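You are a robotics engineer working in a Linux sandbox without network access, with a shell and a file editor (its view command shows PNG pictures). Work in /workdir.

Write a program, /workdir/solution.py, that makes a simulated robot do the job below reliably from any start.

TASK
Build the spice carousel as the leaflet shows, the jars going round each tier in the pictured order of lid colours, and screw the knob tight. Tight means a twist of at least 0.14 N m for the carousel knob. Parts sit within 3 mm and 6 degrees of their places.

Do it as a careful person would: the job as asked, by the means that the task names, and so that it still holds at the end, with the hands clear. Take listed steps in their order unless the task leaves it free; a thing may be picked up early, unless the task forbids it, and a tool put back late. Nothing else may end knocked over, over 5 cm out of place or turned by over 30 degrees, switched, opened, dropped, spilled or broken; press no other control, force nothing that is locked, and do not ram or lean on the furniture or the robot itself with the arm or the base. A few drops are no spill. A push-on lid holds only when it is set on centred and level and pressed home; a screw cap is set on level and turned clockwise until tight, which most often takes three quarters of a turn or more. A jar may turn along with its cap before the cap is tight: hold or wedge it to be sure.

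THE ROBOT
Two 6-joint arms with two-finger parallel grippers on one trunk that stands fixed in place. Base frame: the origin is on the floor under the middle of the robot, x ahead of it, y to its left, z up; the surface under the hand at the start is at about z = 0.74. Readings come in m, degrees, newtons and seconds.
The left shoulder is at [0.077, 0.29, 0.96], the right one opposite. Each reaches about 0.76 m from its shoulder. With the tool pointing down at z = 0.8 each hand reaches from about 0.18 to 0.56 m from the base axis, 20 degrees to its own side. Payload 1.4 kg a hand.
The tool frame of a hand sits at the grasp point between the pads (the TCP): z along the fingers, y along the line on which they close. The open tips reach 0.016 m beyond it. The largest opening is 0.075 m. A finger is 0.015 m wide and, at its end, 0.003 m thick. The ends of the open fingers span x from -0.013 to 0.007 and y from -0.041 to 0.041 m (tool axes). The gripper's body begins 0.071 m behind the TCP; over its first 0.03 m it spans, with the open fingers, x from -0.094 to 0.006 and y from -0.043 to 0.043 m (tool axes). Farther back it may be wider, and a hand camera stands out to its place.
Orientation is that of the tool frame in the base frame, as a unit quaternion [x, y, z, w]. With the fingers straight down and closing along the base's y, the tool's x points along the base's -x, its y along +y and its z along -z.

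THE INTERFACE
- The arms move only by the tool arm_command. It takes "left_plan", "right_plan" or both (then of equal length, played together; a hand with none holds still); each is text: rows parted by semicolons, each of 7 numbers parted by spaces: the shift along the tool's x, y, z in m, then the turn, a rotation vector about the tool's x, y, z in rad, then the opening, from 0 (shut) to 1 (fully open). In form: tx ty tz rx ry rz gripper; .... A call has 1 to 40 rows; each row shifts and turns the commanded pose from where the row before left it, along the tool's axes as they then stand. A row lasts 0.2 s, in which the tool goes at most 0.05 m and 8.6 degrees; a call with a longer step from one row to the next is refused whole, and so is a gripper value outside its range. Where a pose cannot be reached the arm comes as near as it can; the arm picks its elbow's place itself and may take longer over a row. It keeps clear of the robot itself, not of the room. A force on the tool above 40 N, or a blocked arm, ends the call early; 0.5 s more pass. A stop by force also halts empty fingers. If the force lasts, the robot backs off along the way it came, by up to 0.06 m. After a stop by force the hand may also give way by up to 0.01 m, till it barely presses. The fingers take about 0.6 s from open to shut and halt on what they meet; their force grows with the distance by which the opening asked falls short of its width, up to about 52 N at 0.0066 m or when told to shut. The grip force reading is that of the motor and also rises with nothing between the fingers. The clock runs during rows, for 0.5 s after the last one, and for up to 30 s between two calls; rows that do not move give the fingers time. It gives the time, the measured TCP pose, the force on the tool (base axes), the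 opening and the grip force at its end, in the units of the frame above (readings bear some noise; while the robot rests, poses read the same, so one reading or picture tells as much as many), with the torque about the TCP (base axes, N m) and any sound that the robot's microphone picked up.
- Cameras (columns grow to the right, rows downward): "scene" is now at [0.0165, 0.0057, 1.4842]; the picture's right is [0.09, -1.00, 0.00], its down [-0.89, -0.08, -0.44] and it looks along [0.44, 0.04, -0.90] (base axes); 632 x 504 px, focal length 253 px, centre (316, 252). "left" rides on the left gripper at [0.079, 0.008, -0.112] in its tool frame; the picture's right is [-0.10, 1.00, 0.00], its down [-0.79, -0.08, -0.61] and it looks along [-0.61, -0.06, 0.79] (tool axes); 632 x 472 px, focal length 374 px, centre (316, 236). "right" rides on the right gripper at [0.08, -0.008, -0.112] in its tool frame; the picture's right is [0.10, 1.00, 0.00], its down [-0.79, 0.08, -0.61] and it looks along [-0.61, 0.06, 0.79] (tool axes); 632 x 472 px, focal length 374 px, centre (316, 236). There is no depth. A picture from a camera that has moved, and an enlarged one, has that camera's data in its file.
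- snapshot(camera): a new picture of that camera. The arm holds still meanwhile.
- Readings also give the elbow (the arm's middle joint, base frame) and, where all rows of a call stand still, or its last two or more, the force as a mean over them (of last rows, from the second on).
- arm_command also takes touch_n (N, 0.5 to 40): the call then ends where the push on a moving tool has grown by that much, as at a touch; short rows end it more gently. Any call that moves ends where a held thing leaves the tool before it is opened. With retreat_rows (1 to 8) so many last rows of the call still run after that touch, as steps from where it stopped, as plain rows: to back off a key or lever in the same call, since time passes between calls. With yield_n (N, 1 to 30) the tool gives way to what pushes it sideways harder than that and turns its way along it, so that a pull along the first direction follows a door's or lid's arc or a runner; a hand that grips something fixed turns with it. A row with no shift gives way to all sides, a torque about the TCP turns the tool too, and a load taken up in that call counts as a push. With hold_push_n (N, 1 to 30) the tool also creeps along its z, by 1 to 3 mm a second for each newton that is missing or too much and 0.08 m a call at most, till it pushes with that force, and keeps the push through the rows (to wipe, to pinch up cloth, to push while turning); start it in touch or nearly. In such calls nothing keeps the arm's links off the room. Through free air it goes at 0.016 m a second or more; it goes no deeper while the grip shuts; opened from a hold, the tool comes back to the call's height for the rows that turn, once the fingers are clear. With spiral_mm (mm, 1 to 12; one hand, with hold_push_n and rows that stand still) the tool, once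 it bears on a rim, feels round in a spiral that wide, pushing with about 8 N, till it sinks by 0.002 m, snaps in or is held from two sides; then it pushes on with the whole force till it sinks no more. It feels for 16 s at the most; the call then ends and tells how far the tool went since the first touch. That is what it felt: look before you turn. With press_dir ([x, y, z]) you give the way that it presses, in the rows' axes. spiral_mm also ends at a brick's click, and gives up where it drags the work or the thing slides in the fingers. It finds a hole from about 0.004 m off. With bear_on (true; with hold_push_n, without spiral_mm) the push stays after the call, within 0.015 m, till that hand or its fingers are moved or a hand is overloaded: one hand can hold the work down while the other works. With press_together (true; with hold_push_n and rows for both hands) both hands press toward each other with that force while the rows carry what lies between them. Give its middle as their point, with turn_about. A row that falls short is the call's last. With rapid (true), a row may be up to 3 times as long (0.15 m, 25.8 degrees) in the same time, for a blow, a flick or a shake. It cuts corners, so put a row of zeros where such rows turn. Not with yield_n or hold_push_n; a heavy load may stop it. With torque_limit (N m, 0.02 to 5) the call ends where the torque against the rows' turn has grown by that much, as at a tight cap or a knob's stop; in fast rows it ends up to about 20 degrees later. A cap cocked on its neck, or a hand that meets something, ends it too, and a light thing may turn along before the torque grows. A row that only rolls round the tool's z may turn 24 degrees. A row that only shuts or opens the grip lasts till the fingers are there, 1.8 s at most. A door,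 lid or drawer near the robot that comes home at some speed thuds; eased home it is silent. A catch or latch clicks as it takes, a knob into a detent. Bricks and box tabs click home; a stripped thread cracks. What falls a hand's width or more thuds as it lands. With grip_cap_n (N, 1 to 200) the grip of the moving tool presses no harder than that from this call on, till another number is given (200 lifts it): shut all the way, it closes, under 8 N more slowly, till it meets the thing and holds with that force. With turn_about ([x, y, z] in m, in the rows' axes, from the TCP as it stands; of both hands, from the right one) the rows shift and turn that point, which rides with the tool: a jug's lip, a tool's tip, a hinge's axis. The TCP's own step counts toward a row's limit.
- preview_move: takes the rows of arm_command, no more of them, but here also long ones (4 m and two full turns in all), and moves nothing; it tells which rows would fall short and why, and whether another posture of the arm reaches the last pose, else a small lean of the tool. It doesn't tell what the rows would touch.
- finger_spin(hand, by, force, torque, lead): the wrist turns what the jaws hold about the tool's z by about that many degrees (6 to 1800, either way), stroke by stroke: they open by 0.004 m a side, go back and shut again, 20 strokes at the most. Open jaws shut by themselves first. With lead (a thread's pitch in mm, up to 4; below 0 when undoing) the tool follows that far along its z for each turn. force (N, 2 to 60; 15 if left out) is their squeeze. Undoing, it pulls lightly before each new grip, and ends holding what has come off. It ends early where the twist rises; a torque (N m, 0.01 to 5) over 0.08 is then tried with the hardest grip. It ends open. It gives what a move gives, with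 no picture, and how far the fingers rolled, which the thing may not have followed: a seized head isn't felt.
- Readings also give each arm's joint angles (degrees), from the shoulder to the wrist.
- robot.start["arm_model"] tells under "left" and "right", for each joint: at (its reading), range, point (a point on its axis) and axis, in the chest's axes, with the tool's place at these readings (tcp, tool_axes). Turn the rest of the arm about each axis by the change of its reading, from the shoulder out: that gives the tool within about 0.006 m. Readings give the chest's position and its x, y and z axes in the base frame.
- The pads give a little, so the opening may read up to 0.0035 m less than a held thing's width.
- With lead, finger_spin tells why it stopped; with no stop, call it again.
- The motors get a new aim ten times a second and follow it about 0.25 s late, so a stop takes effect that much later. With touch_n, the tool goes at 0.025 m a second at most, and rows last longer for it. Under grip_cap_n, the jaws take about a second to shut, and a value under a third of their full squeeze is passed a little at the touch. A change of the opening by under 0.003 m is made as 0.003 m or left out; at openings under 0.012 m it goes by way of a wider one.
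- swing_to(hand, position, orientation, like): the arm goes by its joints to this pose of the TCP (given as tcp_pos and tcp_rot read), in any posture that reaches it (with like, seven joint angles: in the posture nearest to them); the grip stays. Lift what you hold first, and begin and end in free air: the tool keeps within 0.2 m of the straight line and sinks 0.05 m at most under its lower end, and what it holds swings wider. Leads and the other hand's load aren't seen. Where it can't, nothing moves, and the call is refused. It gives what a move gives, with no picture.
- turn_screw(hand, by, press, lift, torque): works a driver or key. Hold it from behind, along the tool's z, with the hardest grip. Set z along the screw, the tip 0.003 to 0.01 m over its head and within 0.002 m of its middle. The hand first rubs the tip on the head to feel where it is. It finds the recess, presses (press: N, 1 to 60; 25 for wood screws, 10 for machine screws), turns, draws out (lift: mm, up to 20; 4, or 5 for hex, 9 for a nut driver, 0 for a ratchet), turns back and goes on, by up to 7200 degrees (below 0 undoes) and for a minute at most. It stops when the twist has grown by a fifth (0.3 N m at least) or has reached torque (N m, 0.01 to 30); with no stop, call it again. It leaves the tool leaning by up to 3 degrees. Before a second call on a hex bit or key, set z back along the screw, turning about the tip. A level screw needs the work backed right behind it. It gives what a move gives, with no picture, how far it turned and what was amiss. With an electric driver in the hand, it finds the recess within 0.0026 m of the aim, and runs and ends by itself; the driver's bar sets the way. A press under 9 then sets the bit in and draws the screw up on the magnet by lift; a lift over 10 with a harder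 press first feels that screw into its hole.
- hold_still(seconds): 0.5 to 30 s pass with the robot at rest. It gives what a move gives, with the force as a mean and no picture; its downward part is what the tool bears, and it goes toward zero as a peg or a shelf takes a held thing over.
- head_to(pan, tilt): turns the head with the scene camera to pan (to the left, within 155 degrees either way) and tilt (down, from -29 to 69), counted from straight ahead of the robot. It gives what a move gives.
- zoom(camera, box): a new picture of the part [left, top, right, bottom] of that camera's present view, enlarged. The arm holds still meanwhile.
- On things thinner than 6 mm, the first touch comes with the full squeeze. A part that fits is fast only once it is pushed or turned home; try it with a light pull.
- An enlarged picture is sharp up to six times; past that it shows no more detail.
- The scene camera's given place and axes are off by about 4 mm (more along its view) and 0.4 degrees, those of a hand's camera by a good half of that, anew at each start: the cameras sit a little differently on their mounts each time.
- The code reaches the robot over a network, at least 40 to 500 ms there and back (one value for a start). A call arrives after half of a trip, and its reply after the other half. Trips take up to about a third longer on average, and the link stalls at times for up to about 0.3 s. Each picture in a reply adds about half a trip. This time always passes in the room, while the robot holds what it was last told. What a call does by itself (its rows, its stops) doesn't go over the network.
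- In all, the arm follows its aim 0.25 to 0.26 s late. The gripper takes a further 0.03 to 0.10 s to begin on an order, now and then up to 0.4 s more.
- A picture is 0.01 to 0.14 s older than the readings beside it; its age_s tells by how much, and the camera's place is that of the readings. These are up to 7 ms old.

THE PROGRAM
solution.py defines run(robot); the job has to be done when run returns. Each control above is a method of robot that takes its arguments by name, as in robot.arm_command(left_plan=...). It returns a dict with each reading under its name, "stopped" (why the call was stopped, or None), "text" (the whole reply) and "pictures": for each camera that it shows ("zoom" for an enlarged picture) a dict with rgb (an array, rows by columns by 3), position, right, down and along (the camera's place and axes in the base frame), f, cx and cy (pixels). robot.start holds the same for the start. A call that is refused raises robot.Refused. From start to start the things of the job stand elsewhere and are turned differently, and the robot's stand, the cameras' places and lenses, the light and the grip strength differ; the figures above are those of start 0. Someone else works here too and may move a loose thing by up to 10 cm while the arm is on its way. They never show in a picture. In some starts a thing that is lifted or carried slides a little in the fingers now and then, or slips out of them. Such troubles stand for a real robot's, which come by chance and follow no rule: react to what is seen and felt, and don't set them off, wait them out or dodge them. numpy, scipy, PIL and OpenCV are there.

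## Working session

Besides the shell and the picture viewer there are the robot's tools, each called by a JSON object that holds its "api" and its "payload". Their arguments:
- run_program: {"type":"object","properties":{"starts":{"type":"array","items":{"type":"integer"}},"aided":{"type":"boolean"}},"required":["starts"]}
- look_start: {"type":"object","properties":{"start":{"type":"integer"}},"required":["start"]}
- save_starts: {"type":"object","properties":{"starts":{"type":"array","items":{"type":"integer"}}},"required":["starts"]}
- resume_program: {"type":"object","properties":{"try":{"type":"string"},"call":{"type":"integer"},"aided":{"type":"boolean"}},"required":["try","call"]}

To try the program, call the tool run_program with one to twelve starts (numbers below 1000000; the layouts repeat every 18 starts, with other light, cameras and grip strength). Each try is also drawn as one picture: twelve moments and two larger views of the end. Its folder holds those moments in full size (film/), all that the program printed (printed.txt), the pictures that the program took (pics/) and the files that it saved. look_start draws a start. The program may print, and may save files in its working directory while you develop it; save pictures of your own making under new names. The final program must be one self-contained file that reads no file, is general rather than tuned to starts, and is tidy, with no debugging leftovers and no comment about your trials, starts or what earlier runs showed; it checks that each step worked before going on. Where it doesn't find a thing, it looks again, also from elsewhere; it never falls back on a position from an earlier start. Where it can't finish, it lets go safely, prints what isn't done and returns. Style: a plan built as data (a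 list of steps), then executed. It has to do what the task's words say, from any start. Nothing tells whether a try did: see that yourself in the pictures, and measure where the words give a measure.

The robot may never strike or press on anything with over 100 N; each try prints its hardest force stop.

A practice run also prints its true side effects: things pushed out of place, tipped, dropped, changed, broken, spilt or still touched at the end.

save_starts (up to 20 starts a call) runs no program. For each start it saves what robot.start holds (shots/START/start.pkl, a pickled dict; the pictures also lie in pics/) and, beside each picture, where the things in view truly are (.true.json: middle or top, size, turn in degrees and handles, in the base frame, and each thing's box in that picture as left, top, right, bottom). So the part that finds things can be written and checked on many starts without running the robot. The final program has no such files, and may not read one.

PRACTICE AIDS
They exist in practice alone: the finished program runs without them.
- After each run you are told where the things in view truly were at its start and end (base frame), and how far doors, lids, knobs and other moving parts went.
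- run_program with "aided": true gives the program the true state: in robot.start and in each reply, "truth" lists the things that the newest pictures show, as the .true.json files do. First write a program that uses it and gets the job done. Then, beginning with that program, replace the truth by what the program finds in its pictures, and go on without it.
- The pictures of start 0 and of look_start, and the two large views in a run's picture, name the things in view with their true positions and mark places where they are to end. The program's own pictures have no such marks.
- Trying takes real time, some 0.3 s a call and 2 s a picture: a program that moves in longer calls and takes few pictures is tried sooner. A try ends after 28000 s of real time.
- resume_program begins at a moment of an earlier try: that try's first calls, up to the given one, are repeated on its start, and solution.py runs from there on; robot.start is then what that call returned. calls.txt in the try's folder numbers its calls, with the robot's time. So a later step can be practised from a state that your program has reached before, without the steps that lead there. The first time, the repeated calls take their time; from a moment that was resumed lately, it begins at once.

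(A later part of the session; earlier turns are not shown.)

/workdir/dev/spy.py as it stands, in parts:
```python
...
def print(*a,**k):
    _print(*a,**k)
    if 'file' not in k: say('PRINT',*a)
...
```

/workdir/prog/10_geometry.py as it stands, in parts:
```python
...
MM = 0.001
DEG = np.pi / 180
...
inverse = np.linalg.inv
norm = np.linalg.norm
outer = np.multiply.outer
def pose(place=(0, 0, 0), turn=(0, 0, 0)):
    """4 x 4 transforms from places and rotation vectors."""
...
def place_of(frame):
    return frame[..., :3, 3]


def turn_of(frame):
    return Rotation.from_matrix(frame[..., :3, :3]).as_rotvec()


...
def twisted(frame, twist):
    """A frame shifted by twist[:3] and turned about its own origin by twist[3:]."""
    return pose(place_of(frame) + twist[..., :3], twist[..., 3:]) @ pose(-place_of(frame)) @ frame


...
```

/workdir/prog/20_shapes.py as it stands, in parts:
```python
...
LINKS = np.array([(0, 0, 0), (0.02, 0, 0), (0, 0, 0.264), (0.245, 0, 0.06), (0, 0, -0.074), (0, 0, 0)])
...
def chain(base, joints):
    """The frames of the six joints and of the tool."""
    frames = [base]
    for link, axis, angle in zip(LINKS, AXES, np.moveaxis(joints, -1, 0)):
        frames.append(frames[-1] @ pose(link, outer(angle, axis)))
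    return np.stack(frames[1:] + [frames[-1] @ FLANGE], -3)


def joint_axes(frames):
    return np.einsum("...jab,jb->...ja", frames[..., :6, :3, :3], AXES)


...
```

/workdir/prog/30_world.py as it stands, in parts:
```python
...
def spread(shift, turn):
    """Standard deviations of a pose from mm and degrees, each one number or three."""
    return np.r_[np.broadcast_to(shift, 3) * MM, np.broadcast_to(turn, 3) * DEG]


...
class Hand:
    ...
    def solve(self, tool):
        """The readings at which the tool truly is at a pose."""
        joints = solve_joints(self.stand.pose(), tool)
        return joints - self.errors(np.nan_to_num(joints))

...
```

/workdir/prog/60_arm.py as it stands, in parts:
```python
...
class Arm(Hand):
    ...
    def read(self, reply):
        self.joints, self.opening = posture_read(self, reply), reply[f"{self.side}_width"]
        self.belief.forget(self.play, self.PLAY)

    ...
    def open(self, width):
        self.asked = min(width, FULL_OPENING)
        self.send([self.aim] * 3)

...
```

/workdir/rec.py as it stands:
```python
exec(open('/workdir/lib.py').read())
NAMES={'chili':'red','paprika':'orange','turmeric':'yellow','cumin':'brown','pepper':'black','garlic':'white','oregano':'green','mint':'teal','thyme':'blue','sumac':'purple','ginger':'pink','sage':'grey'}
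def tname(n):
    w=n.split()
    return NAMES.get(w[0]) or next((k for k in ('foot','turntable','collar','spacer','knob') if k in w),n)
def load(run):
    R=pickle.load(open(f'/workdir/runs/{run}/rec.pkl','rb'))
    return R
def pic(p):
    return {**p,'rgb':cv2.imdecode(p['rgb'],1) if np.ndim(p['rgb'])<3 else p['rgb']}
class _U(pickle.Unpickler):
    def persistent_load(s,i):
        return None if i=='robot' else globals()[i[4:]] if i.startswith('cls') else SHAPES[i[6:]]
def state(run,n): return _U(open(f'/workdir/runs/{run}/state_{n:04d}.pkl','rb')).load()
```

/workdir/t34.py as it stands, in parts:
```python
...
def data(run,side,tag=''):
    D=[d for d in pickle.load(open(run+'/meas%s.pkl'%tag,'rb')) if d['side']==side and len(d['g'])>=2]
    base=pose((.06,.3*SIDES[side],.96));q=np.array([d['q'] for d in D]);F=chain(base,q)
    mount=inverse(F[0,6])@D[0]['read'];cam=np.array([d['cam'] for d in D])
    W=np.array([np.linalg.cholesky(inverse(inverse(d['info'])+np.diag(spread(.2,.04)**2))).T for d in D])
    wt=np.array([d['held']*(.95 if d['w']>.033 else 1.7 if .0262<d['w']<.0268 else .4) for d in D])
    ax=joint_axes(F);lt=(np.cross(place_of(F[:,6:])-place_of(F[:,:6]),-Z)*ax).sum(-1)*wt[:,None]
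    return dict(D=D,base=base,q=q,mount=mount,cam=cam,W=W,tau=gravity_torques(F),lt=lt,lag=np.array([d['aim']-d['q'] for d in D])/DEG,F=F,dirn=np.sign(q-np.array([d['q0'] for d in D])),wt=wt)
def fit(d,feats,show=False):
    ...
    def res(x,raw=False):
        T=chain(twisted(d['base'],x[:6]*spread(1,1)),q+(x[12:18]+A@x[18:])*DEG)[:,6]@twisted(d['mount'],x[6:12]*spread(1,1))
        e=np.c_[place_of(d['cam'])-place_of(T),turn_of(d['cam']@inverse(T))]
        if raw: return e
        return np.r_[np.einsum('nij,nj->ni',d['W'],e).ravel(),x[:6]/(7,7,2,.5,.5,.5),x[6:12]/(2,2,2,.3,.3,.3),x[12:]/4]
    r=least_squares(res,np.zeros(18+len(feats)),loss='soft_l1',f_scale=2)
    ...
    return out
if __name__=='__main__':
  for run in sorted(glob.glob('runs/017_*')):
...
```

```bash
cd /workdir && cat > t37.py <<'E'
exec(open('t36.py').read().split("if __name__==")[0])
for run,side in (('runs/017_start5','right'),('runs/017_start0','left')):
  d=data(run,side);T=d['cam']@inverse(d['mount']);F=d['F'][:,6];last=None
  for D,t,f,fr in zip(d['D'],T,F,d['F']):
    if len(D['g'])>3 and (last is None or abs(D['q']-last).max()>4*DEG):
        last=D['q'];S=pose(turn=D['q'][0]*Z)[:3,:3]
        print(D['n'],(D['q']/DEG).round().astype(int),'tcp',(place_of(f)).round(2),'err world',((place_of(t)-place_of(f))/MM).round(),'arm',((place_of(t)-place_of(f))@S/MM).round(),'rot arm',(turn_of(t@inverse(f))@S/DEG).round(1))
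E
python3 t37.py
```

```text
26 [  0   3   1 -18   0   0] tcp [ 0.36 -0.3   1.03] err world [-1.  0. -5.] arm [-1.  0. -5.] rot arm [0.1 4.7 2.9]
29 [50 -2  7 -9 -1 88] tcp [ 0.27 -0.12  1.02] err world [  7. -11.  -7.] arm [ -4. -13.  -7.] rot arm [1.1 5.1 2.8]
134 [ 41  63 -58 -18 -13 -63] tcp [0.47 0.05 0.87] err world [-14. -14. -10.] arm [-20.  -1. -10.] rot arm [0.3 6.7 4. ]
136 [ 40  69 -70 -14 -14 -63] tcp [0.48 0.06 0.88] err world [-20. -14. -11.] arm [-24.   2. -11.] rot arm [0.3 6.8 4.1]
141 [ 40  69 -71 -18  -8 -32] tcp [0.49 0.06 0.88] err world [-20. -12. -12.] arm [-23.   4. -12.] rot arm [-0.1  6.1  4.2]
143 [ 39  65 -57 -26  -8 -32] tcp [0.49 0.05 0.86] err world [-13. -14. -11.] arm [-19.  -2. -11.] rot arm [-0.2  5.8  3.9]
151 [ 40  62 -52 -28  -8 -32] tcp [0.48 0.05 0.86] err world [-11. -14. -11.] arm [-17.  -4. -11.] rot arm [-0.2  5.9  3.8]
155 [ 40  63 -57 -24  -8 -32] tcp [0.48 0.05 0.88] err world [-12. -15. -11.] arm [-19.  -3. -11.] rot arm [-0.3  5.9  3.8]
171 [  10   27   31 -101   12   13] tcp [ 0.5  -0.2   0.82] err world [  4.  -4. -15.] arm [  4.  -5. -15.] rot arm [-1.5  4.5  2.8]
176 [ 10  16  24 -83  12  13] tcp [ 0.5 -0.2  0.9] err world [  3.  -5. -16.] arm [  2.  -6. -16.] rot arm [-1.2  4.   2.5]
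179 [ 33  20   8 -66  22  27] tcp [ 0.43 -0.01  0.93] err world [  6. -11. -14.] arm [ -1. -12. -14.] rot arm [-1.4  3.8  2.6]
181 [ 33  25  18 -81  22  27] tcp [ 0.42 -0.01  0.86] err world [  5. -12. -14.] arm [ -2. -13. -14.] rot arm [-1.5  3.4  2.4]
191 [ 34  19   8 -68  22  26] tcp [ 0.43 -0.    0.94] err world [  7. -13. -15.] arm [ -1. -14. -15.] rot arm [-1.6  3.8  2.4]
194 [ 25   5  35 -83  15  17] tcp [ 0.41 -0.1   0.91] err world [  5.  -9. -17.] arm [  1. -10. -17.] rot arm [-1.7  3.8  2.8]
197 [  25   17   45 -105   15   17] tcp [ 0.41 -0.11  0.82] err world [  5. -10. -16.] arm [  0. -11. -16.] rot arm [-1.7  3.5  2.4]
206 [ 24   5  36 -83  15  17] tcp [ 0.41 -0.11  0.9 ] err world [  4.  -9. -17.] arm [  0. -10. -17.] rot arm [-1.5  3.8  2.7]
209 [ 49  10  20 -71 -19 -26] tcp [0.37 0.   0.94] err world [  6. -17. -19.] arm [ -9. -16. -19.] rot arm [-1.9  5.7  3.2]
213 [ 49  17  30 -88 -20 -27] tcp [0.37 0.   0.87] err world [  8. -17. -19.] arm [ -7. -17. -19.] rot arm [-1.9  6.   3.1]
219 [ 49   9  20 -72 -20 -27] tcp [0.37 0.01 0.95] err world [  9. -16. -20.] arm [ -7. -17. -20.] rot arm [-2.1  6.1  2.8]
251 [ 52  -3   6 -11  -1  85] tcp [ 0.27 -0.11  1.03] err world [  6. -11.  -8.] arm [ -5. -11.  -8.] rot arm [0.6 5.1 3.2]
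254 [ 25 -17  32 -19 -15  72] tcp [ 0.27 -0.3   0.98] err world [ 4. -3. -6.] arm [ 2. -5. -6.] rot arm [1.  5.4 2.8]
257 [ 36  23 -34  -6  -4 -20] tcp [ 0.37 -0.07  1.06] err world [  3. -14.  -8.] arm [ -6. -13.  -8.] rot arm [-0.4  5.1  3. ]
277 [ 22  51 -44 -25  -2  -6] tcp [ 0.53 -0.11  0.91] err world [-10.  -6.  -7.] arm [-12.  -2.  -7.] rot arm [-0.2  5.   3.8]
290 [ 51  40 -30 -14   9  95] tcp [0.36 0.05 0.94] err world [  7. -14.  -9.] arm [ -6. -14.  -9.] rot arm [0.6 4.6 2.8]
292 [ 52  41 -15 -29  10  95] tcp [0.35 0.05 0.86] err world [  8. -14.  -8.] arm [ -7. -15.  -8.] rot arm [0.5 4.6 2.9]
298 [ 52  39 -30 -14  10  96] tcp [0.36 0.05 0.94] err world [  7. -14.  -8.] arm [ -6. -14.  -8.] rot arm [0.5 4.6 2.9]
390 [ 45  35 -38 -29   1   1] tcp [0.41 0.06 1.02] err world [  7. -15. -14.] arm [ -6. -15. -14.] rot arm [-1.3  5.2  3.1]
18 [  0   3   0 -17  -1  -1] tcp [0.36 0.3  1.03] err world [0. 2. 2.] arm [0. 2. 2.] rot arm [ 0.7 -3.3 -1.8]
21 [-47   2   4  -6  -1 -90] tcp [0.28 0.12 1.02] err world [ -2. -15.   0.] arm [ 10. -12.   0.] rot arm [ 0.3 -3.5 -1.7]
34 [-52  15  28 -53 -15 -43] tcp [0.24 0.04 0.85] err world [ -0. -14.  -2.] arm [11. -9. -2.] rot arm [ 0.9 -4.  -1.6]
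43 [-44  35 -30 -21   1   6] tcp [ 0.38 -0.01  0.97] err world [-0. -8. -0.] arm [ 6. -6. -0.] rot arm [ 1.  -2.8 -1.9]
45 [-44  35 -24 -26   1   6] tcp [ 0.38 -0.01  0.94] err world [-0. -8. -1.] arm [ 6. -6. -1.] rot arm [ 1.1 -3.  -2. ]
60 [-44  36 -32 -20   1   6] tcp [ 0.38 -0.01  0.97] err world [-0. -9. -1.] arm [ 6. -7. -1.] rot arm [ 1.  -2.8 -2. ]
100 [-10  17  16 -37 -14 -57] tcp [0.38 0.24 0.89] err world [ 5. -4. -1.] arm [ 5. -3. -1.] rot arm [ 0.6 -4.  -1.9]
103 [-10  26  26 -56 -13 -57] tcp [0.38 0.24 0.8 ] err world [ 5. -4. -0.] arm [ 6. -3. -0.] rot arm [ 0.5 -3.9 -1.7]
106 [-10  17  15 -37 -13 -57] tcp [0.39 0.24 0.89] err world [ 5. -4.  0.] arm [ 5. -3.  0.] rot arm [ 0.8 -4.  -2. ]
109 [-40  55 -56 -11   6  21] tcp [ 0.44 -0.01  0.93] err world [-0. -6. -1.] arm [ 4. -5. -1.] rot arm [ 0.8 -2.5 -1.9]
111 [-40  53 -34 -31   6  21] tcp [ 0.44 -0.01  0.85] err world [ 1. -5. -2.] arm [ 4. -4. -2.] rot arm [ 0.8 -2.4 -2. ]
127 [-40  54 -54 -13   6  21] tcp [ 0.44 -0.01  0.93] err world [-1. -6. -1.] arm [ 4. -5. -1.] rot arm [ 0.8 -2.5 -2.1]
129 [-40  52 -34 -31   6  21] tcp [ 0.44 -0.02  0.86] err world [ 0. -6. -1.] arm [ 4. -4. -1.] rot arm [ 0.9 -2.5 -2. ]
143 [-40  55 -55 -13   6  21] tcp [ 0.44 -0.02  0.92] err world [-1. -6. -1.] arm [ 3. -5. -1.] rot arm [ 0.8 -2.5 -1.9]
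192 [-23   3  35 -26  -4  25] tcp [0.21 0.2  0.89] err world [ 0. -4. -7.] arm [ 2. -3. -7.] rot arm [-0.  -4.1 -1.9]
195 [-23  16  45 -48  -4  25] tcp [0.2 0.2 0.8] err world [ 1. -4. -7.] arm [ 3. -3. -7.] rot arm [-0.1 -4.  -1.9]
198 [-23   4  35 -27  -4  24] tcp [0.21 0.2  0.89] err world [-0. -4. -7.] arm [ 1. -3. -7.] rot arm [-0.1 -4.1 -2.1]
201 [-59  28  -6 -20   9 -99] tcp [ 0.32 -0.    0.93] err world [ -5. -16.  -2.] arm [ 11. -12.  -2.] rot arm [ 0.5 -2.9 -2. ]
203 [ -58   32    3  -35    9 -100] tcp [ 0.33 -0.    0.86] err world [ -5. -16.  -2.] arm [ 11. -13.  -2.] rot arm [ 0.8 -3.4 -2.2]
209 [ -58   29   -7  -21    8 -100] tcp [ 0.33 -0.    0.92] err world [ -5. -17.  -2.] arm [ 12. -13.  -2.] rot arm [ 0.4 -2.9 -2. ]
243 [-25  44 -27 -24  -1  -4] tcp [0.46 0.11 0.89] err world [ 2. -4. -1.] arm [ 3. -3. -1.] rot arm [ 0.7 -3.2 -2.1]
246 [-25  49 -16 -41  -1  -3] tcp [0.46 0.11 0.8 ] err world [ 2. -4. -1.] arm [ 4. -2. -1.] rot arm [ 0.6 -3.2 -2.1]
253 [-25  45 -27 -25  -1  -3] tcp [0.46 0.11 0.88] err world [ 2. -4. -2.] arm [ 3. -2. -2.] rot arm [ 0.7 -3.1 -2. ]
256 [-35  44 -27 -14  10  87] tcp [0.41 0.03 0.89] err world [-5. -7. -2.] arm [-0. -9. -2.] rot arm [ 0.  -2.6 -2. ]
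258 [-35  45 -20 -23  10  87] tcp [0.41 0.03 0.85] err world [-5. -7. -1.] arm [-0. -9. -1.] rot arm [-0.  -2.6 -2. ]
266 [-35  43 -26 -15  11  87] tcp [0.41 0.03 0.89] err world [-4. -6. -2.] arm [ 0. -8. -2.] rot arm [ 0.1 -2.5 -1.9]
320 [-44  27 -22 -29   1   6] tcp [ 0.38 -0.01  1.  ] err world [-0. -9.  2.] arm [ 6. -6.  2.] rot arm [ 1.4 -2.8 -1.7]
```

```bash
cd /workdir && cat > t38.py <<'E'
exec(open('t34.py').read().split("if __name__")[0])
UP,FO=norm(LINKS[2:4],axis=1)
def jac(F):
    ax=joint_axes(F);return np.concatenate([np.cross(ax,place_of(F[:,6:])-place_of(F[:,:6])),ax],-1).swapaxes(1,2)
def model(kind,base,J,delta,p):
    F=chain(base,J)
    if kind=='shift': return pose(delta)@F[:,6]
    if kind in('reach','radial'):
        v=place_of(F[:,3])-place_of(F[:,1]);D=norm(v,axis=1);u=v/D[:,None];out=u@delta;room=np.maximum(UP+FO-p[0]*MM-D,0)
        if kind=='radial': return pose(delta-u*np.maximum(out-room,0)[:,None])@F[:,6]
        return pose(outer(np.clip(room/np.maximum(out,1e-9),0,1),delta))@F[:,6]
    A=jac(F);tw=np.r_[delta,0,0,0]
    if kind=='cap':
        dq=np.linalg.solve(A,np.tile(tw,(len(J),1))[...,None])[...,0];dq*=np.minimum(1,(8+p[0])*DEG/(abs(dq).max(1)+1e-9))[:,None]
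    if kind=='cappose':
        dq=np.linalg.solve(A,np.tile(tw,(len(J),1))[...,None])[...,0];return pose(outer(np.minimum(1,(8+p[0])*DEG/(abs(dq).max(1)+1e-9)),delta))@F[:,6]
    if kind=='damp':
        dq=(A.swapaxes(1,2)@np.linalg.solve(A@A.swapaxes(1,2)+(.02*np.exp(p[0]/3))**2*np.eye(6),np.tile(tw,(len(J),1))[...,None]))[...,0]
    return chain(base,J+dq)[:,6]
def mfit(d,kind,x0=None,tilt=.5):
    q=d['q']
    def res(x,raw=False):
        J=q+x[12:18]*DEG;J[:,1:5]+=x[18:22]*(d['tau']+d['lt'])[:,1:5]*DEG
        T=model(kind,twisted(d['base'],np.r_[0,0,0,x[3:6]*DEG]),J,x[:3]*MM,x[22:])@twisted(d['mount'],x[6:12]*spread(1,1))
        e=np.c_[place_of(d['cam'])-place_of(T),turn_of(d['cam']@inverse(T))]
        if raw: return e
        return np.r_[np.einsum('nij,nj->ni',d['W'],e).ravel(),x[:6]/(17,17,7,tilt,tilt,tilt),x[6:12]/(2,2,2,.3,.3,.3),x[12:18]/4,x[18:22]/(.05,.07,.4,.5),x[22:]/10]
    r=least_squares(res,np.zeros(23) if x0 is None else x0,loss='soft_l1',f_scale=2,x_scale='jac',max_nfev=60)
    return r.cost/len(q),r.x,res(r.x,True)
if __name__=='__main__':
  for run,side in [('runs/017_start5','right'),('runs/017_start0','left'),('runs/017_start3','right'),('runs/017_start5','left')]:
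    d=data(run,side);x0=mfit(d,'shift')[1];print(run,side)
    for kind in ('shift','reach','radial','cap','cappose','damp'):
        c,x,e=mfit(d,kind,x0);print('  ',kind,'%.1f'%c,x.round(2).tolist(),flush=True)
E
python3 t38.py
```

```text
runs/017_start5 right
   shift 18.2 [17.08, -5.0, 0.82, 0.14, -1.27, 0.01, 6.87, -1.42, 1.53, 0.78, -0.24, 0.04, 0.7, 3.35, -2.61, 5.87, 1.52, 2.43, -0.05, 0.15, -0.8, 2.8, 0.0]
   reach 10.1 [21.47, -1.9, 0.88, 0.33, -1.03, 0.0, 1.99, 0.01, 3.39, 0.38, -0.38, -0.02, 0.14, 1.7, -0.3, 4.7, 1.11, 3.03, -0.01, 0.07, 0.19, 2.4, 4.02]
   radial 17.4 [17.37, -4.42, 1.7, 0.11, -1.08, 0.01, 6.54, -0.61, 0.68, 0.75, -0.21, 0.01, 0.61, 3.57, -2.65, 5.62, 1.42, 2.51, -0.07, 0.18, -0.88, 2.6, -1.31]
   cap 6.3 [23.25, -2.35, 0.62, -0.17, -0.7, 0.0, 1.24, -0.31, 2.29, 0.49, -0.28, -0.01, 0.33, 1.21, -0.03, 4.66, 1.38, 2.76, -0.02, 0.03, 0.16, 2.16, 0.26]
   cappose 6.3 [24.0, -2.68, 0.8, -0.15, -0.68, 0.01, 1.8, -0.6, 3.4, 0.47, -0.34, 0.01, 0.37, 0.73, 0.31, 4.73, 1.34, 2.76, 0.0, 0.02, 0.14, 2.42, 0.41]
   damp 16.8 [18.24, -4.44, 2.02, -0.03, -0.96, 0.01, 5.88, -0.17, -0.48, 0.76, -0.21, -0.01, 0.65, 3.85, -2.68, 5.47, 1.46, 2.43, -0.1, 0.17, -0.8, 2.58, -0.34]
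runs/017_start0 left
   shift 1.8 [-12.69, -3.69, -3.41, 0.21, -0.4, 0.0, -0.76, 2.09, -0.66, -0.15, 0.13, -0.08, 0.22, -0.7, 0.07, -2.96, -0.17, -2.3, 0.06, -0.0, 0.19, 0.59, 0.0]
   reach 1.8 [-12.69, -3.69, -3.41, 0.21, -0.4, 0.0, -0.76, 2.09, -0.66, -0.15, 0.13, -0.08, 0.22, -0.7, 0.07, -2.96, -0.17, -2.3, 0.06, -0.0, 0.19, 0.59, 0.0]
   radial 1.8 [-12.69, -3.69, -3.41, 0.21, -0.4, 0.0, -0.76, 2.09, -0.66, -0.15, 0.13, -0.08, 0.22, -0.7, 0.07, -2.96, -0.17, -2.3, 0.06, -0.0, 0.19, 0.59, 0.0]
   cap 1.7 [-12.23, -4.18, -2.75, 0.28, -0.36, 0.0, -0.77, 2.1, -0.58, -0.14, 0.12, -0.08, 0.22, -0.79, 0.21, -3.11, -0.2, -2.3, 0.06, 0.0, 0.22, 0.7, 0.24]
   cappose 1.7 [-12.72, -3.68, -3.47, 0.21, -0.41, 0.0, -0.75, 2.08, -0.59, -0.15, 0.13, -0.08, 0.22, -0.71, 0.05, -2.93, -0.17, -2.3, 0.06, -0.01, 0.19, 0.61, 1.78]
   damp 1.8 [-12.64, -4.02, -3.1, 0.24, -0.4, 0.0, -0.77, 2.06, -0.61, -0.15, 0.12, -0.08, 0.23, -0.67, 0.09, -3.02, -0.19, -2.31, 0.06, -0.0, 0.21, 0.63, -1.18]
runs/017_start3 right
   shift 2.6 [-9.19, 0.72, -2.96, -0.03, -0.96, 0.01, 2.42, -1.22, -2.9, 0.16, 0.0, 0.07, 0.37, 0.23, -0.29, -1.59, -1.66, -2.89, 0.04, 0.01, 0.18, 0.65, 0.0]
   reach 2.6 [-9.19, 0.72, -2.96, -0.03, -0.96, 0.01, 2.42, -1.22, -2.9, 0.16, 0.0, 0.07, 0.37, 0.23, -0.29, -1.59, -1.66, -2.89, 0.04, 0.01, 0.18, 0.65, 0.0]
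   radial 2.6 [-9.19, 0.72, -2.96, -0.03, -0.96, 0.01, 2.42, -1.22, -2.9, 0.16, 0.0, 0.07, 0.37, 0.23, -0.29, -1.59, -1.66, -2.89, 0.04, 0.01, 0.18, 0.65, 0.0]
   cap 2.6 [-9.17, 0.75, -2.89, -0.05, -0.93, 0.01, 2.38, -1.2, -2.98, 0.17, 0.0, 0.07, 0.37, 0.26, -0.28, -1.61, -1.65, -2.9, 0.04, 0.0, 0.2, 0.64, 0.0]
   cappose 2.6 [-9.19, 0.72, -2.96, -0.03, -0.96, 0.01, 2.42, -1.22, -2.9, 0.16, 0.0, 0.07, 0.37, 0.23, -0.29, -1.59, -1.66, -2.89, 0.04, 0.01, 0.18, 0.65, 0.0]
   damp 2.6 [-9.73, 0.73, -2.82, -0.02, -0.98, 0.01, 2.54, -1.23, -2.54, 0.16, 0.0, 0.07, 0.36, 0.25, -0.36, -1.57, -1.66, -2.89, 0.04, 0.01, 0.19, 0.68, 1.25]
runs/017_start5 left
   shift 2.7 [11.11, 5.18, -3.36, 0.18, -0.84, 0.0, 1.49, -0.11, -4.67, 0.08, -0.16, -0.01, 0.17, -0.21, 0.81, 1.89, -1.38, 3.32, 0.04, 0.03, 0.21, 0.65, 0.0]
   reach 2.7 [11.11, 5.18, -3.36, 0.18, -0.84, 0.0, 1.49, -0.11, -4.67, 0.08, -0.16, -0.01, 0.17, -0.21, 0.81, 1.89, -1.38, 3.32, 0.04, 0.03, 0.21, 0.65, 0.0]
   radial 2.7 [11.11, 5.18, -3.36, 0.18, -0.84, 0.0, 1.49, -0.11, -4.67, 0.08, -0.16, -0.01, 0.17, -0.21, 0.81, 1.89, -1.38, 3.32, 0.04, 0.03, 0.21, 0.65, 0.0]
   cap 2.7 [11.03, 4.93, -3.15, 0.19, -0.85, 0.0, 1.44, -0.13, -4.7, 0.08, -0.16, -0.01, 0.2, -0.18, 0.77, 1.88, -1.41, 3.3, 0.04, 0.03, 0.22, 0.65, 0.0]
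   cappose 2.7 [11.11, 5.18, -3.36, 0.18, -0.84, 0.0, 1.49, -0.11, -4.67, 0.08, -0.16, -0.01, 0.17, -0.21, 0.81, 1.89, -1.38, 3.32, 0.04, 0.03, 0.21, 0.65, 0.0]
   damp 2.7 [11.12, 5.03, -3.24, 0.2, -0.85, 0.0, 1.45, -0.11, -4.79, 0.08, -0.15, -0.01, 0.18, -0.13, 0.75, 1.89, -1.41, 3.31, 0.04, 0.03, 0.21, 0.64, 0.04]
```

```bash
cd /workdir && cat > t39.py <<'E'
exec(open('t38.py').read().split("if __name__==")[0])
def solve(A,tw): return np.linalg.solve(A,np.broadcast_to(tw,(len(A),6))[...,None])[...,0]
def model2(kind,base,q,e,delta,p):
    J=q+e;tw=np.r_[delta,0,0,0];A=jac(chain(base,q if 'n' in kind else J));c=(8+p[0])*DEG
    dq=solve(A,tw)
    if 'd' in kind: dq=(A.swapaxes(1,2)@np.linalg.solve(A@A.swapaxes(1,2)+(.01*np.exp(p[1]/3))**2*np.eye(6),np.tile(tw,(len(J),1))[...,None]))[...,0]
    size=norm(dq,axis=1)/1.25 if '2' in kind else abs(dq).max(1)
    if 't' in kind: size=abs(dq+e).max(1)
    lam=np.minimum(1,c/(size+1e-9))
    if 's' in kind: lam=(1+(size/c)**(3*np.exp(p[1]/3)))**(-1/(3*np.exp(p[1]/3)))
    if 'e' in kind: return chain(base,J+dq.clip(-c,c))[:,6]
    if 'f' in kind:
        lam=np.clip((q[:,2]/DEG+75+3*p[0])/(50+3*p[1]),0,1)
    if 'g' in kind:
        lam=np.interp(q[:,2]/DEG,[-72,-58,-45,-35,-25,0,40],np.r_[p[:6]/5+(.2,.4,.6,.9,1,1),1])
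    if 'p' in kind: return pose(outer(lam,delta))@chain(base,J)[:,6]
    return chain(base,J+dq*lam[:,None])[:,6]
def mfit2(d,kind,x0):
    q=d['q']
    def res(x,raw=False):
        e=0*q+x[12:18]*DEG;e[:,1:5]+=x[18:22]*(d['tau']+d['lt'])[:,1:5]*DEG
        T=model2(kind,twisted(d['base'],np.r_[0,0,0,x[3:6]*DEG]),q,e,x[:3]*MM,x[22:])@twisted(d['mount'],x[6:12]*spread(1,1))
        e=np.c_[place_of(d['cam'])-place_of(T),turn_of(d['cam']@inverse(T))]
        if raw: return e
        return np.r_[np.einsum('nij,nj->ni',d['W'],e).ravel(),x[:6]/(17,17,7,.5,.5,.5),x[6:12]/(2,2,2,.3,.3,.3),x[12:18]/4,x[18:22]/(.05,.07,.4,.5),x[22:]/10]
    r=least_squares(res,x0,loss='soft_l1',f_scale=2,x_scale='jac',max_nfev=60)
    return r.cost/len(q),r.x,res(r.x,True)
if __name__=='__main__':
    d=data('runs/017_start5','right');x0=np.r_[24,-2.7,.8,0,-.6,0,1.8,-.6,3,.4,-.3,0,.4,.8,.3,4.7,1.3,2.8,.03,.02,.15,.6,np.zeros(6)]
    for kind in ('','n','2','n2','t','s','sp','e','d','dn','fp','gp'):
        c,x,e=mfit2(d,kind,x0);print(repr(kind),'%.1f'%c,x.round(2).tolist(),flush=True)
    for D,r,W in zip(d['D'],e,d['W']):
        if norm(W@r)>6: print(D['n'],len(D['g']),(D['q']/DEG).round(),'mm',(r[:3]/MM).round(1),'deg',(r[3:]/DEG).round(1),'chi',(W@r).round())
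E
python3 t39.py
```

```text
'' 6.3 [23.28, -2.36, 0.57, -0.17, -0.7, -0.02, 1.23, -0.32, 2.31, 0.49, -0.28, -0.01, 0.35, 1.18, -0.01, 4.66, 1.38, 2.76, -0.01, 0.03, 0.16, 2.16, 0.26, 0.0, 0.0, 0.0, 0.0, 0.0]
'n' 6.6 [24.28, -2.71, 1.36, -0.17, -0.85, -0.0, 1.24, -0.34, 2.55, 0.45, -0.15, -0.01, 0.38, 1.09, 0.43, 4.52, 1.26, 2.78, -0.01, 0.01, 0.13, 2.16, 0.73, 0.0, 0.0, 0.0, 0.0, 0.0]
'2' 6.4 [23.21, -2.46, 0.44, -0.14, -0.71, 0.01, 1.33, -0.32, 2.12, 0.5, -0.27, -0.0, 0.35, 1.25, -0.07, 4.68, 1.37, 2.75, -0.02, 0.04, 0.12, 2.13, 0.34, 0.0, 0.0, 0.0, 0.0, 0.0]
'n2' 6.7 [24.38, -2.7, 1.18, -0.16, -0.84, 0.01, 1.26, -0.37, 2.43, 0.46, -0.15, -0.0, 0.38, 1.04, 0.45, 4.53, 1.25, 2.78, -0.01, 0.01, 0.11, 2.13, 0.71, 0.0, 0.0, 0.0, 0.0, 0.0]
't' 6.2 [23.58, -2.17, 0.73, -0.21, -0.65, -0.0, 1.15, -0.34, 2.29, 0.49, -0.28, -0.0, 0.34, 1.05, 0.16, 4.58, 1.38, 2.76, -0.01, 0.03, 0.15, 2.2, 0.16, 0.0, 0.0, 0.0, 0.0, 0.0]
's' 6.3 [23.27, -2.37, 0.69, -0.18, -0.7, -0.01, 1.26, -0.3, 2.3, 0.49, -0.28, -0.0, 0.34, 1.22, -0.01, 4.65, 1.38, 2.76, -0.02, 0.03, 0.16, 2.17, 0.3, 11.74, 0.0, 0.0, 0.0, 0.0]/workdir/t39.py:10: RuntimeWarning: overflow encountered in power
  if 's' in kind: lam=(1+(size/c)**(3*np.exp(p[1]/3)))**(-1/(3*np.exp(p[1]/3)))
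/workdir/t39.py:10: RuntimeWarning: invalid value encountered in power
  if 's' in kind: lam=(1+(size/c)**(3*np.exp(p[1]/3)))**(-1/(3*np.exp(p[1]/3)))
numpy/linalg/_linalg.py:2431: RuntimeWarning: invalid value encountered in det
  r = _umath_linalg.det(a, signature=signature)
Traceback (most recent call last):
  File "/workdir/t39.py", line 31, in <module>
    c,x,e=mfit2(d,kind,x0);print(repr(kind),'%.1f'%c,x.round(2).tolist(),flush=True)
          ~~~~~^^^^^^^^^^^
  File "/workdir/t39.py", line 26, in mfit2
    r=least_squares(res,x0,loss='soft_l1',f_scale=2,x_scale='jac',max_nfev=60)
  File "/workdir/t39.py", line 23, in res
    e=np.c_[place_of(d['cam'])-place_of(T),turn_of(d['cam']@inverse(T))]
                                           ~~~~~~~^^^^^^^^^^^^^^^^^^^^^
  File "/workdir/prog/10_geometry.py", line 28, in turn_of
    return Rotation.from_matrix(frame[..., :3, :3]).as_rotvec()
           ~~~~~~~~~~~~~~~~~~~~^^^^^^^^^^^^^^^^^^^^
  File "scipy/spatial/transform/_rotation.pyx", line 1159, in scipy.spatial.transform._rotation.Rotation.from_matrix
numpy.linalg.LinAlgError: SVD did not converge
```

```bash
cd /workdir && sed -i "s/for kind in ('','n','2','n2','t','s','sp','e','d','dn','fp','gp'):/for kind in ('e','d','dn','fp','gp','t'):/" t39.py && python3 t39.py 2>&1 | tail -30
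```

```text
'e' 22.9 [10.99, -2.77, -9.49, -0.06, -1.25, -0.0, 2.81, 1.83, -5.95, 0.12, -0.05, -0.1, -0.05, 5.2, -4.1, 5.64, 1.21, 2.86, -0.18, 0.12, -0.36, 1.24, -5.06, 0.0, 0.0, 0.0, 0.0, 0.0]
'd' 6.3 [23.51, -2.25, 0.61, -0.21, -0.66, -0.02, 1.2, -0.35, 2.47, 0.48, -0.28, 0.0, 0.36, 1.0, 0.15, 4.63, 1.38, 2.76, -0.01, 0.02, 0.18, 2.22, 0.37, -8.05, 0.0, 0.0, 0.0, 0.0]
'dn' 6.6 [24.3, -2.73, 1.29, -0.16, -0.85, 0.0, 1.21, -0.35, 2.51, 0.45, -0.15, -0.0, 0.38, 1.09, 0.43, 4.53, 1.26, 2.78, -0.01, 0.01, 0.13, 2.14, 0.7, -6.42, 0.0, 0.0, 0.0, 0.0]
'fp' 7.8 [21.98, -2.17, 0.7, 0.3, -1.03, -0.0, 1.39, 0.29, 2.67, 0.4, -0.31, -0.04, 0.1, 1.75, -0.16, 4.51, 1.17, 3.03, -0.02, 0.07, 0.18, 2.15, -1.47, 1.22, 0.0, 0.0, 0.0, 0.0]
'gp' 6.4 [23.28, -1.58, 0.85, 0.25, -1.06, 0.0, 1.57, 0.61, 1.8, 0.39, -0.28, -0.05, -0.03, 1.9, 0.13, 4.32, 1.25, 3.1, -0.02, 0.03, 0.21, 1.84, -1.62, -0.89, -1.35, 0.56, -1.59, -0.52]
't' 6.2 [23.58, -2.17, 0.73, -0.21, -0.65, -0.0, 1.15, -0.34, 2.29, 0.49, -0.28, -0.0, 0.34, 1.05, 0.16, 4.58, 1.38, 2.76, -0.01, 0.03, 0.15, 2.2, 0.16, 0.0, 0.0, 0.0, 0.0, 0.0]
136 6 [ 40.  69. -70. -14. -14. -63.] mm [ 0.3 -2.9  0.6] deg [0.  0.5 1. ] chi [ 2. -3. -1.  0.  1.  6.]
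141 5 [ 40.  69. -71. -18.  -8. -32.] mm [-0.4 -0.7  0.3] deg [0.1 0.5 0.9] chi [-6.  4. -0.  0.  2.  7.]
143 5 [ 39.  65. -57. -26.  -8. -32.] mm [-0.6 -1.3 -1.1] deg [0.2 0.1 0.7] chi [-3.  1. -2.  0.  0.  5.]
145 5 [ 40.  63. -56. -27.  -8. -32.] mm [-0.5 -0.9  0.6] deg [0.2 0.2 0.7] chi [-3.  2.  1.  0.  1.  4.]
149 5 [ 40.  63. -54. -28.  -8. -32.] mm [-0.9 -0.6 -0.6] deg [0.2 0.  0.6] chi [-4.  3. -1.  0.  0.  4.]
215 4 [ 49.  17.  30. -87. -20. -26.] mm [ 1.1 -0.8 -2. ] deg [ 0.1 -0.5 -0.2] chi [ 5. -3. -0.  0. -1. -1.]
251 9 [ 52.  -3.   6. -11.  -1.  85.] mm [-4.2  1.5  0.1] deg [-0.  -0.2 -0. ] chi [-6.  2. -1. -0. -1. -0.]
254 6 [ 25. -17.  32. -19. -15.  72.] mm [-5.   3.6 -0.6] deg [-0.2 -0.3 -0.3] chi [-5.  3. -1.  0.  1. -3.]
```

```bash
cd /workdir && cat > t40.py <<'E'
exec(open('t39.py').read().split("if __name__==")[0])
def mfit3(d,kind,x0):
    q=d['q']
    def res(x,raw=False):
        e=0*q+x[12:18]*DEG;e[:,1:5]+=x[18:22]*(d['tau']+d['lt'])[:,1:5]*DEG
        base=twisted(d['base'],np.r_[0,0,0,x[23:26]*DEG]) if 'b' in kind else d['base']
        J=q+e;F=chain(base,q if 'n' in kind else J);tw=np.tile(x[:6]*spread(1,1),(len(q),1))
        if 'o' in kind: tw[:,:3]+=np.cross(tw[:,3:],place_of(F[:,6])-place_of(base)-.3*X)
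        dq=solve(jac(F),tw);lam=np.minimum(1,(8+x[22])*DEG/(abs(dq+e*('t' in kind)).max(1)+1e-9))
        T=(twisted(chain(base,J)[:,6],tw*lam[:,None]) if 'p' in kind else chain(base,J+dq*lam[:,None])[:,6])@twisted(d['mount'],x[6:12]*spread(1,1))
        e=np.c_[place_of(d['cam'])-place_of(T),turn_of(d['cam']@inverse(T))]
        if raw: return e
        return np.r_[np.einsum('nij,nj->ni',d['W'],e).ravel(),x[:6]/(17,17,7,1,1,1),x[6:12]/(2,2,2,.3,.3,.3),x[12:18]/4,x[18:22]/(.05,.07,.4,.5),x[22]/3,x[23:]/.5]
    r=least_squares(res,x0,loss='soft_l1',f_scale=2,x_scale='jac',max_nfev=60)
    return r.cost/len(q),r.x,res(r.x,True)
if __name__=='__main__':
  for run,side in [('runs/017_start5','right'),('runs/017_start0','left'),('runs/017_start3','right'),('runs/017_start5','left')]:
    d=data(run,side);x0=np.r_[mfit(d,'cap')[1],0,0,0];print(run,side)
    for kind in ('','n','p','o','op','b'):
        c,x,e=mfit3(d,kind,x0);print('  ',repr(kind),'%.2f'%c,x.round(2).tolist(),flush=True)
E
python3 t40.py 2>&1 | tail -30
```

```text
Traceback (most recent call last):
  File "/workdir/t40.py", line 1, in <module>
    exec(open('t39.py').read().split("if __name__==")[0])
    ~~~~^^^^^^^^^^^^^^^^^^^^^^^^^^^^^^^^^^^^^^^^^^^^^^^^^
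  File "<string>", line 1
    exec(open('t38.py').read().split("
                                     ^
SyntaxError: unterminated string literal (detected at line 1)
```

```bash
cd /workdir && sed -i "1s/.*/exec(open('t39.py').read().rsplit('if __name__',1)[0])/" t40.py && python3 t40.py 2>&1 | tail -30
```

```text
runs/017_start5 right
   '' 5.36 [24.19, -2.29, -0.07, -0.11, -0.46, -1.21, 1.32, -0.48, 0.47, 0.02, -0.3, -0.01, 0.42, 0.72, -0.5, 4.93, 1.2, 3.75, 0.0, 0.1, 0.02, 1.09, 1.16, 0.0, 0.0, 0.0]
   'n' 9.25 [22.47, -6.09, 2.32, 0.26, -1.39, -0.94, -1.39, -0.38, 0.28, 0.09, -0.16, 0.0, 0.42, 2.56, -1.82, 5.34, 1.2, 3.45, -0.08, 0.15, 0.27, 0.93, -4.17, 0.0, 0.0, 0.0]
   'p' 8.81 [22.21, -5.85, 1.22, 0.29, -1.19, -0.85, -1.28, -0.49, 0.76, 0.11, -0.24, -0.01, 0.42, 2.35, -1.73, 5.35, 1.2, 3.41, -0.07, 0.15, 0.26, 1.25, -4.06, 0.0, 0.0, 0.0]
   'o' 2.94 [20.21, -4.15, -0.4, -0.07, -0.9, -1.01, 0.02, -0.41, 1.19, 0.18, -0.34, 0.0, 0.74, 0.51, -0.19, 4.95, 1.23, 3.25, 0.02, 0.04, 0.36, 1.23, -0.3, 0.0, 0.0, 0.0]
   'op' 2.99 [20.87, -4.71, -0.23, -0.09, -0.93, -1.01, 0.42, -0.65, 2.19, 0.17, -0.39, 0.01, 0.77, 0.1, 0.14, 5.01, 1.23, 3.22, 0.04, 0.02, 0.41, 1.45, -0.36, 0.0, 0.0, 0.0]
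   'b' 7.21 [21.14, -5.51, -0.61, 0.58, -0.5, -0.93, -0.92, -0.64, 0.85, 0.18, 0.02, -0.02, 0.42, 1.84, -1.23, 5.09, 1.43, 3.39, -0.04, 0.07, 0.19, 0.68, -3.99, -0.5, -0.45, 0.01]
runs/017_start0 left
   '' 2.20 [-10.9, -3.74, -3.05, 0.39, -0.41, -0.05, -0.77, 2.33, -1.03, -0.14, 0.07, -0.09, 0.22, -0.83, 0.2, -3.0, -0.37, -2.23, 0.05, 0.01, 0.23, 0.52, 0.13, 0.0, 0.0, 0.0]
   'n' 2.17 [-10.6, -3.64, -2.79, 0.35, -0.45, -0.13, -0.77, 2.41, -1.05, -0.14, 0.09, -0.09, 0.18, -0.82, 0.24, -3.0, -0.27, -2.16, 0.05, 0.01, 0.22, 0.59, 0.12, 0.0, 0.0, 0.0]
   'p' 2.18 [-11.34, -3.4, -3.61, 0.29, -0.44, -0.03, -0.77, 2.25, -0.96, -0.15, 0.09, -0.09, 0.22, -0.76, 0.01, -2.74, -0.31, -2.25, 0.06, -0.0, 0.21, 0.48, 1.9, 0.0, 0.0, 0.0]
   'o' 1.71 [-12.22, -4.42, -1.0, 0.31, -0.35, -0.03, -0.79, 2.1, -0.68, -0.14, 0.13, -0.08, 0.26, -0.83, 0.23, -3.1, -0.21, -2.3, 0.06, 0.0, 0.21, 0.67, 0.21, 0.0, 0.0, 0.0]
   'op' 1.73 [-12.71, -5.2, -1.25, 0.2, -0.42, -0.29, -0.75, 2.08, -0.55, -0.15, 0.13, -0.08, 0.52, -0.7, 0.05, -2.94, -0.17, -2.3, 0.06, -0.01, 0.19, 0.63, 1.8, 0.0, 0.0, 0.0]
   'b' 1.70 [-12.51, -3.87, -2.71, 0.11, 0.11, 0.13, -0.67, 2.13, -0.31, -0.11, 0.1, -0.08, 0.21, -0.73, 0.27, -3.26, -0.21, -2.41, 0.06, 0.0, 0.26, 0.73, -0.06, 0.17, -0.48, 0.0]
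runs/017_start3 right
   '' 3.63 [-6.83, -0.01, -1.7, -0.11, -0.91, -0.12, 1.7, -1.41, -3.92, 0.16, 0.14, 0.09, 0.5, -0.07, -0.53, -1.02, -1.56, -2.91, 0.02, 0.02, 0.02, 0.32, 0.0, 0.0, 0.0, 0.0]
   'n' 3.69 [-6.6, -0.07, -1.68, -0.11, -0.95, -0.13, 1.7, -1.45, -3.93, 0.16, 0.15, 0.08, 0.52, -0.07, -0.53, -0.98, -1.57, -2.93, 0.02, 0.02, -0.0, 0.3, 0.0, 0.0, 0.0, 0.0]
   'p' 3.61 [-6.85, 0.14, -1.59, -0.08, -0.91, -0.08, 1.79, -1.39, -3.72, 0.18, 0.14, 0.08, 0.48, -0.15, -0.53, -1.0, -1.57, -2.93, 0.02, 0.03, 0.0, 0.34, 0.0, 0.0, 0.0, 0.0]
   'o' 2.59 [-9.23, 0.79, 2.2, -0.06, -0.96, 0.01, 2.36, -1.21, -3.03, 0.17, 0.01, 0.07, 0.37, 0.3, -0.29, -1.6, -1.64, -2.9, 0.04, 0.0, 0.19, 0.63, 0.0, 0.0, 0.0, 0.0]
   'op' 2.56 [-9.27, 2.82, 2.12, -0.03, -0.98, 0.4, 2.41, -1.23, -2.92, 0.16, 0.0, 0.07, -0.03, 0.24, -0.31, -1.59, -1.66, -2.9, 0.04, 0.01, 0.18, 0.64, 0.0, 0.0, 0.0, 0.0]
   'b' 2.54 [-8.81, 0.59, -3.22, 0.07, -0.13, -0.22, 2.16, -1.37, -3.63, 0.09, 0.04, 0.07, 0.44, 0.25, -0.33, -1.48, -1.68, -2.76, 0.04, -0.0, 0.16, 0.48, 0.0, -0.08, -0.83, 0.01]
runs/017_start5 left
   '' 3.71 [12.66, 6.45, -2.72, 0.0, -0.85, 0.31, 0.71, 0.05, -6.27, 0.02, -0.1, -0.04, -0.13, -0.05, 0.13, 2.54, -1.36, 3.25, 0.01, 0.08, 0.03, 0.72, 0.0, 0.0, 0.0, 0.0]
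   'n' 3.80 [12.93, 6.52, -2.59, 0.0, -0.89, 0.36, 0.8, 0.12, -6.29, 0.06, -0.08, -0.02, -0.14, -0.09, 0.16, 2.58, -1.27, 3.24, 0.01, 0.08, 0.04, 0.59, 0.0, 0.0, 0.0, 0.0]
   'p' 3.63 [12.83, 6.78, -3.15, -0.0, -0.82, 0.42, 0.7, 0.1, -6.51, 0.05, -0.1, -0.04, -0.18, -0.14, 0.24, 2.53, -1.31, 3.19, 0.02, 0.07, 0.01, 0.64, 0.0, 0.0, 0.0, 0.0]
   'o' 2.66 [10.96, 4.58, 1.03, 0.17, -0.84, -0.07, 1.43, -0.13, -4.74, 0.08, -0.16, -0.01, 0.27, -0.19, 0.76, 1.89, -1.4, 3.3, 0.04, 0.03, 0.22, 0.64, 0.0, 0.0, 0.0, 0.0]
   'op' 2.63 [11.05, 5.22, 0.99, 0.17, -0.85, 0.01, 1.46, -0.1, -4.76, 0.08, -0.16, -0.01, 0.17, -0.2, 0.81, 1.89, -1.38, 3.32, 0.04, 0.03, 0.21, 0.64, 0.0, 0.0, 0.0, 0.0]
   'b' 2.57 [11.91, 5.0, -3.78, -0.22, -0.3, 0.19, 1.05, 0.03, -5.71, 0.1, -0.15, -0.01, 0.05, -0.3, 0.63, 2.24, -1.31, 3.23, 0.04, 0.03, 0.16, 0.51, -0.0, 0.31, -0.53, 0.0]
```

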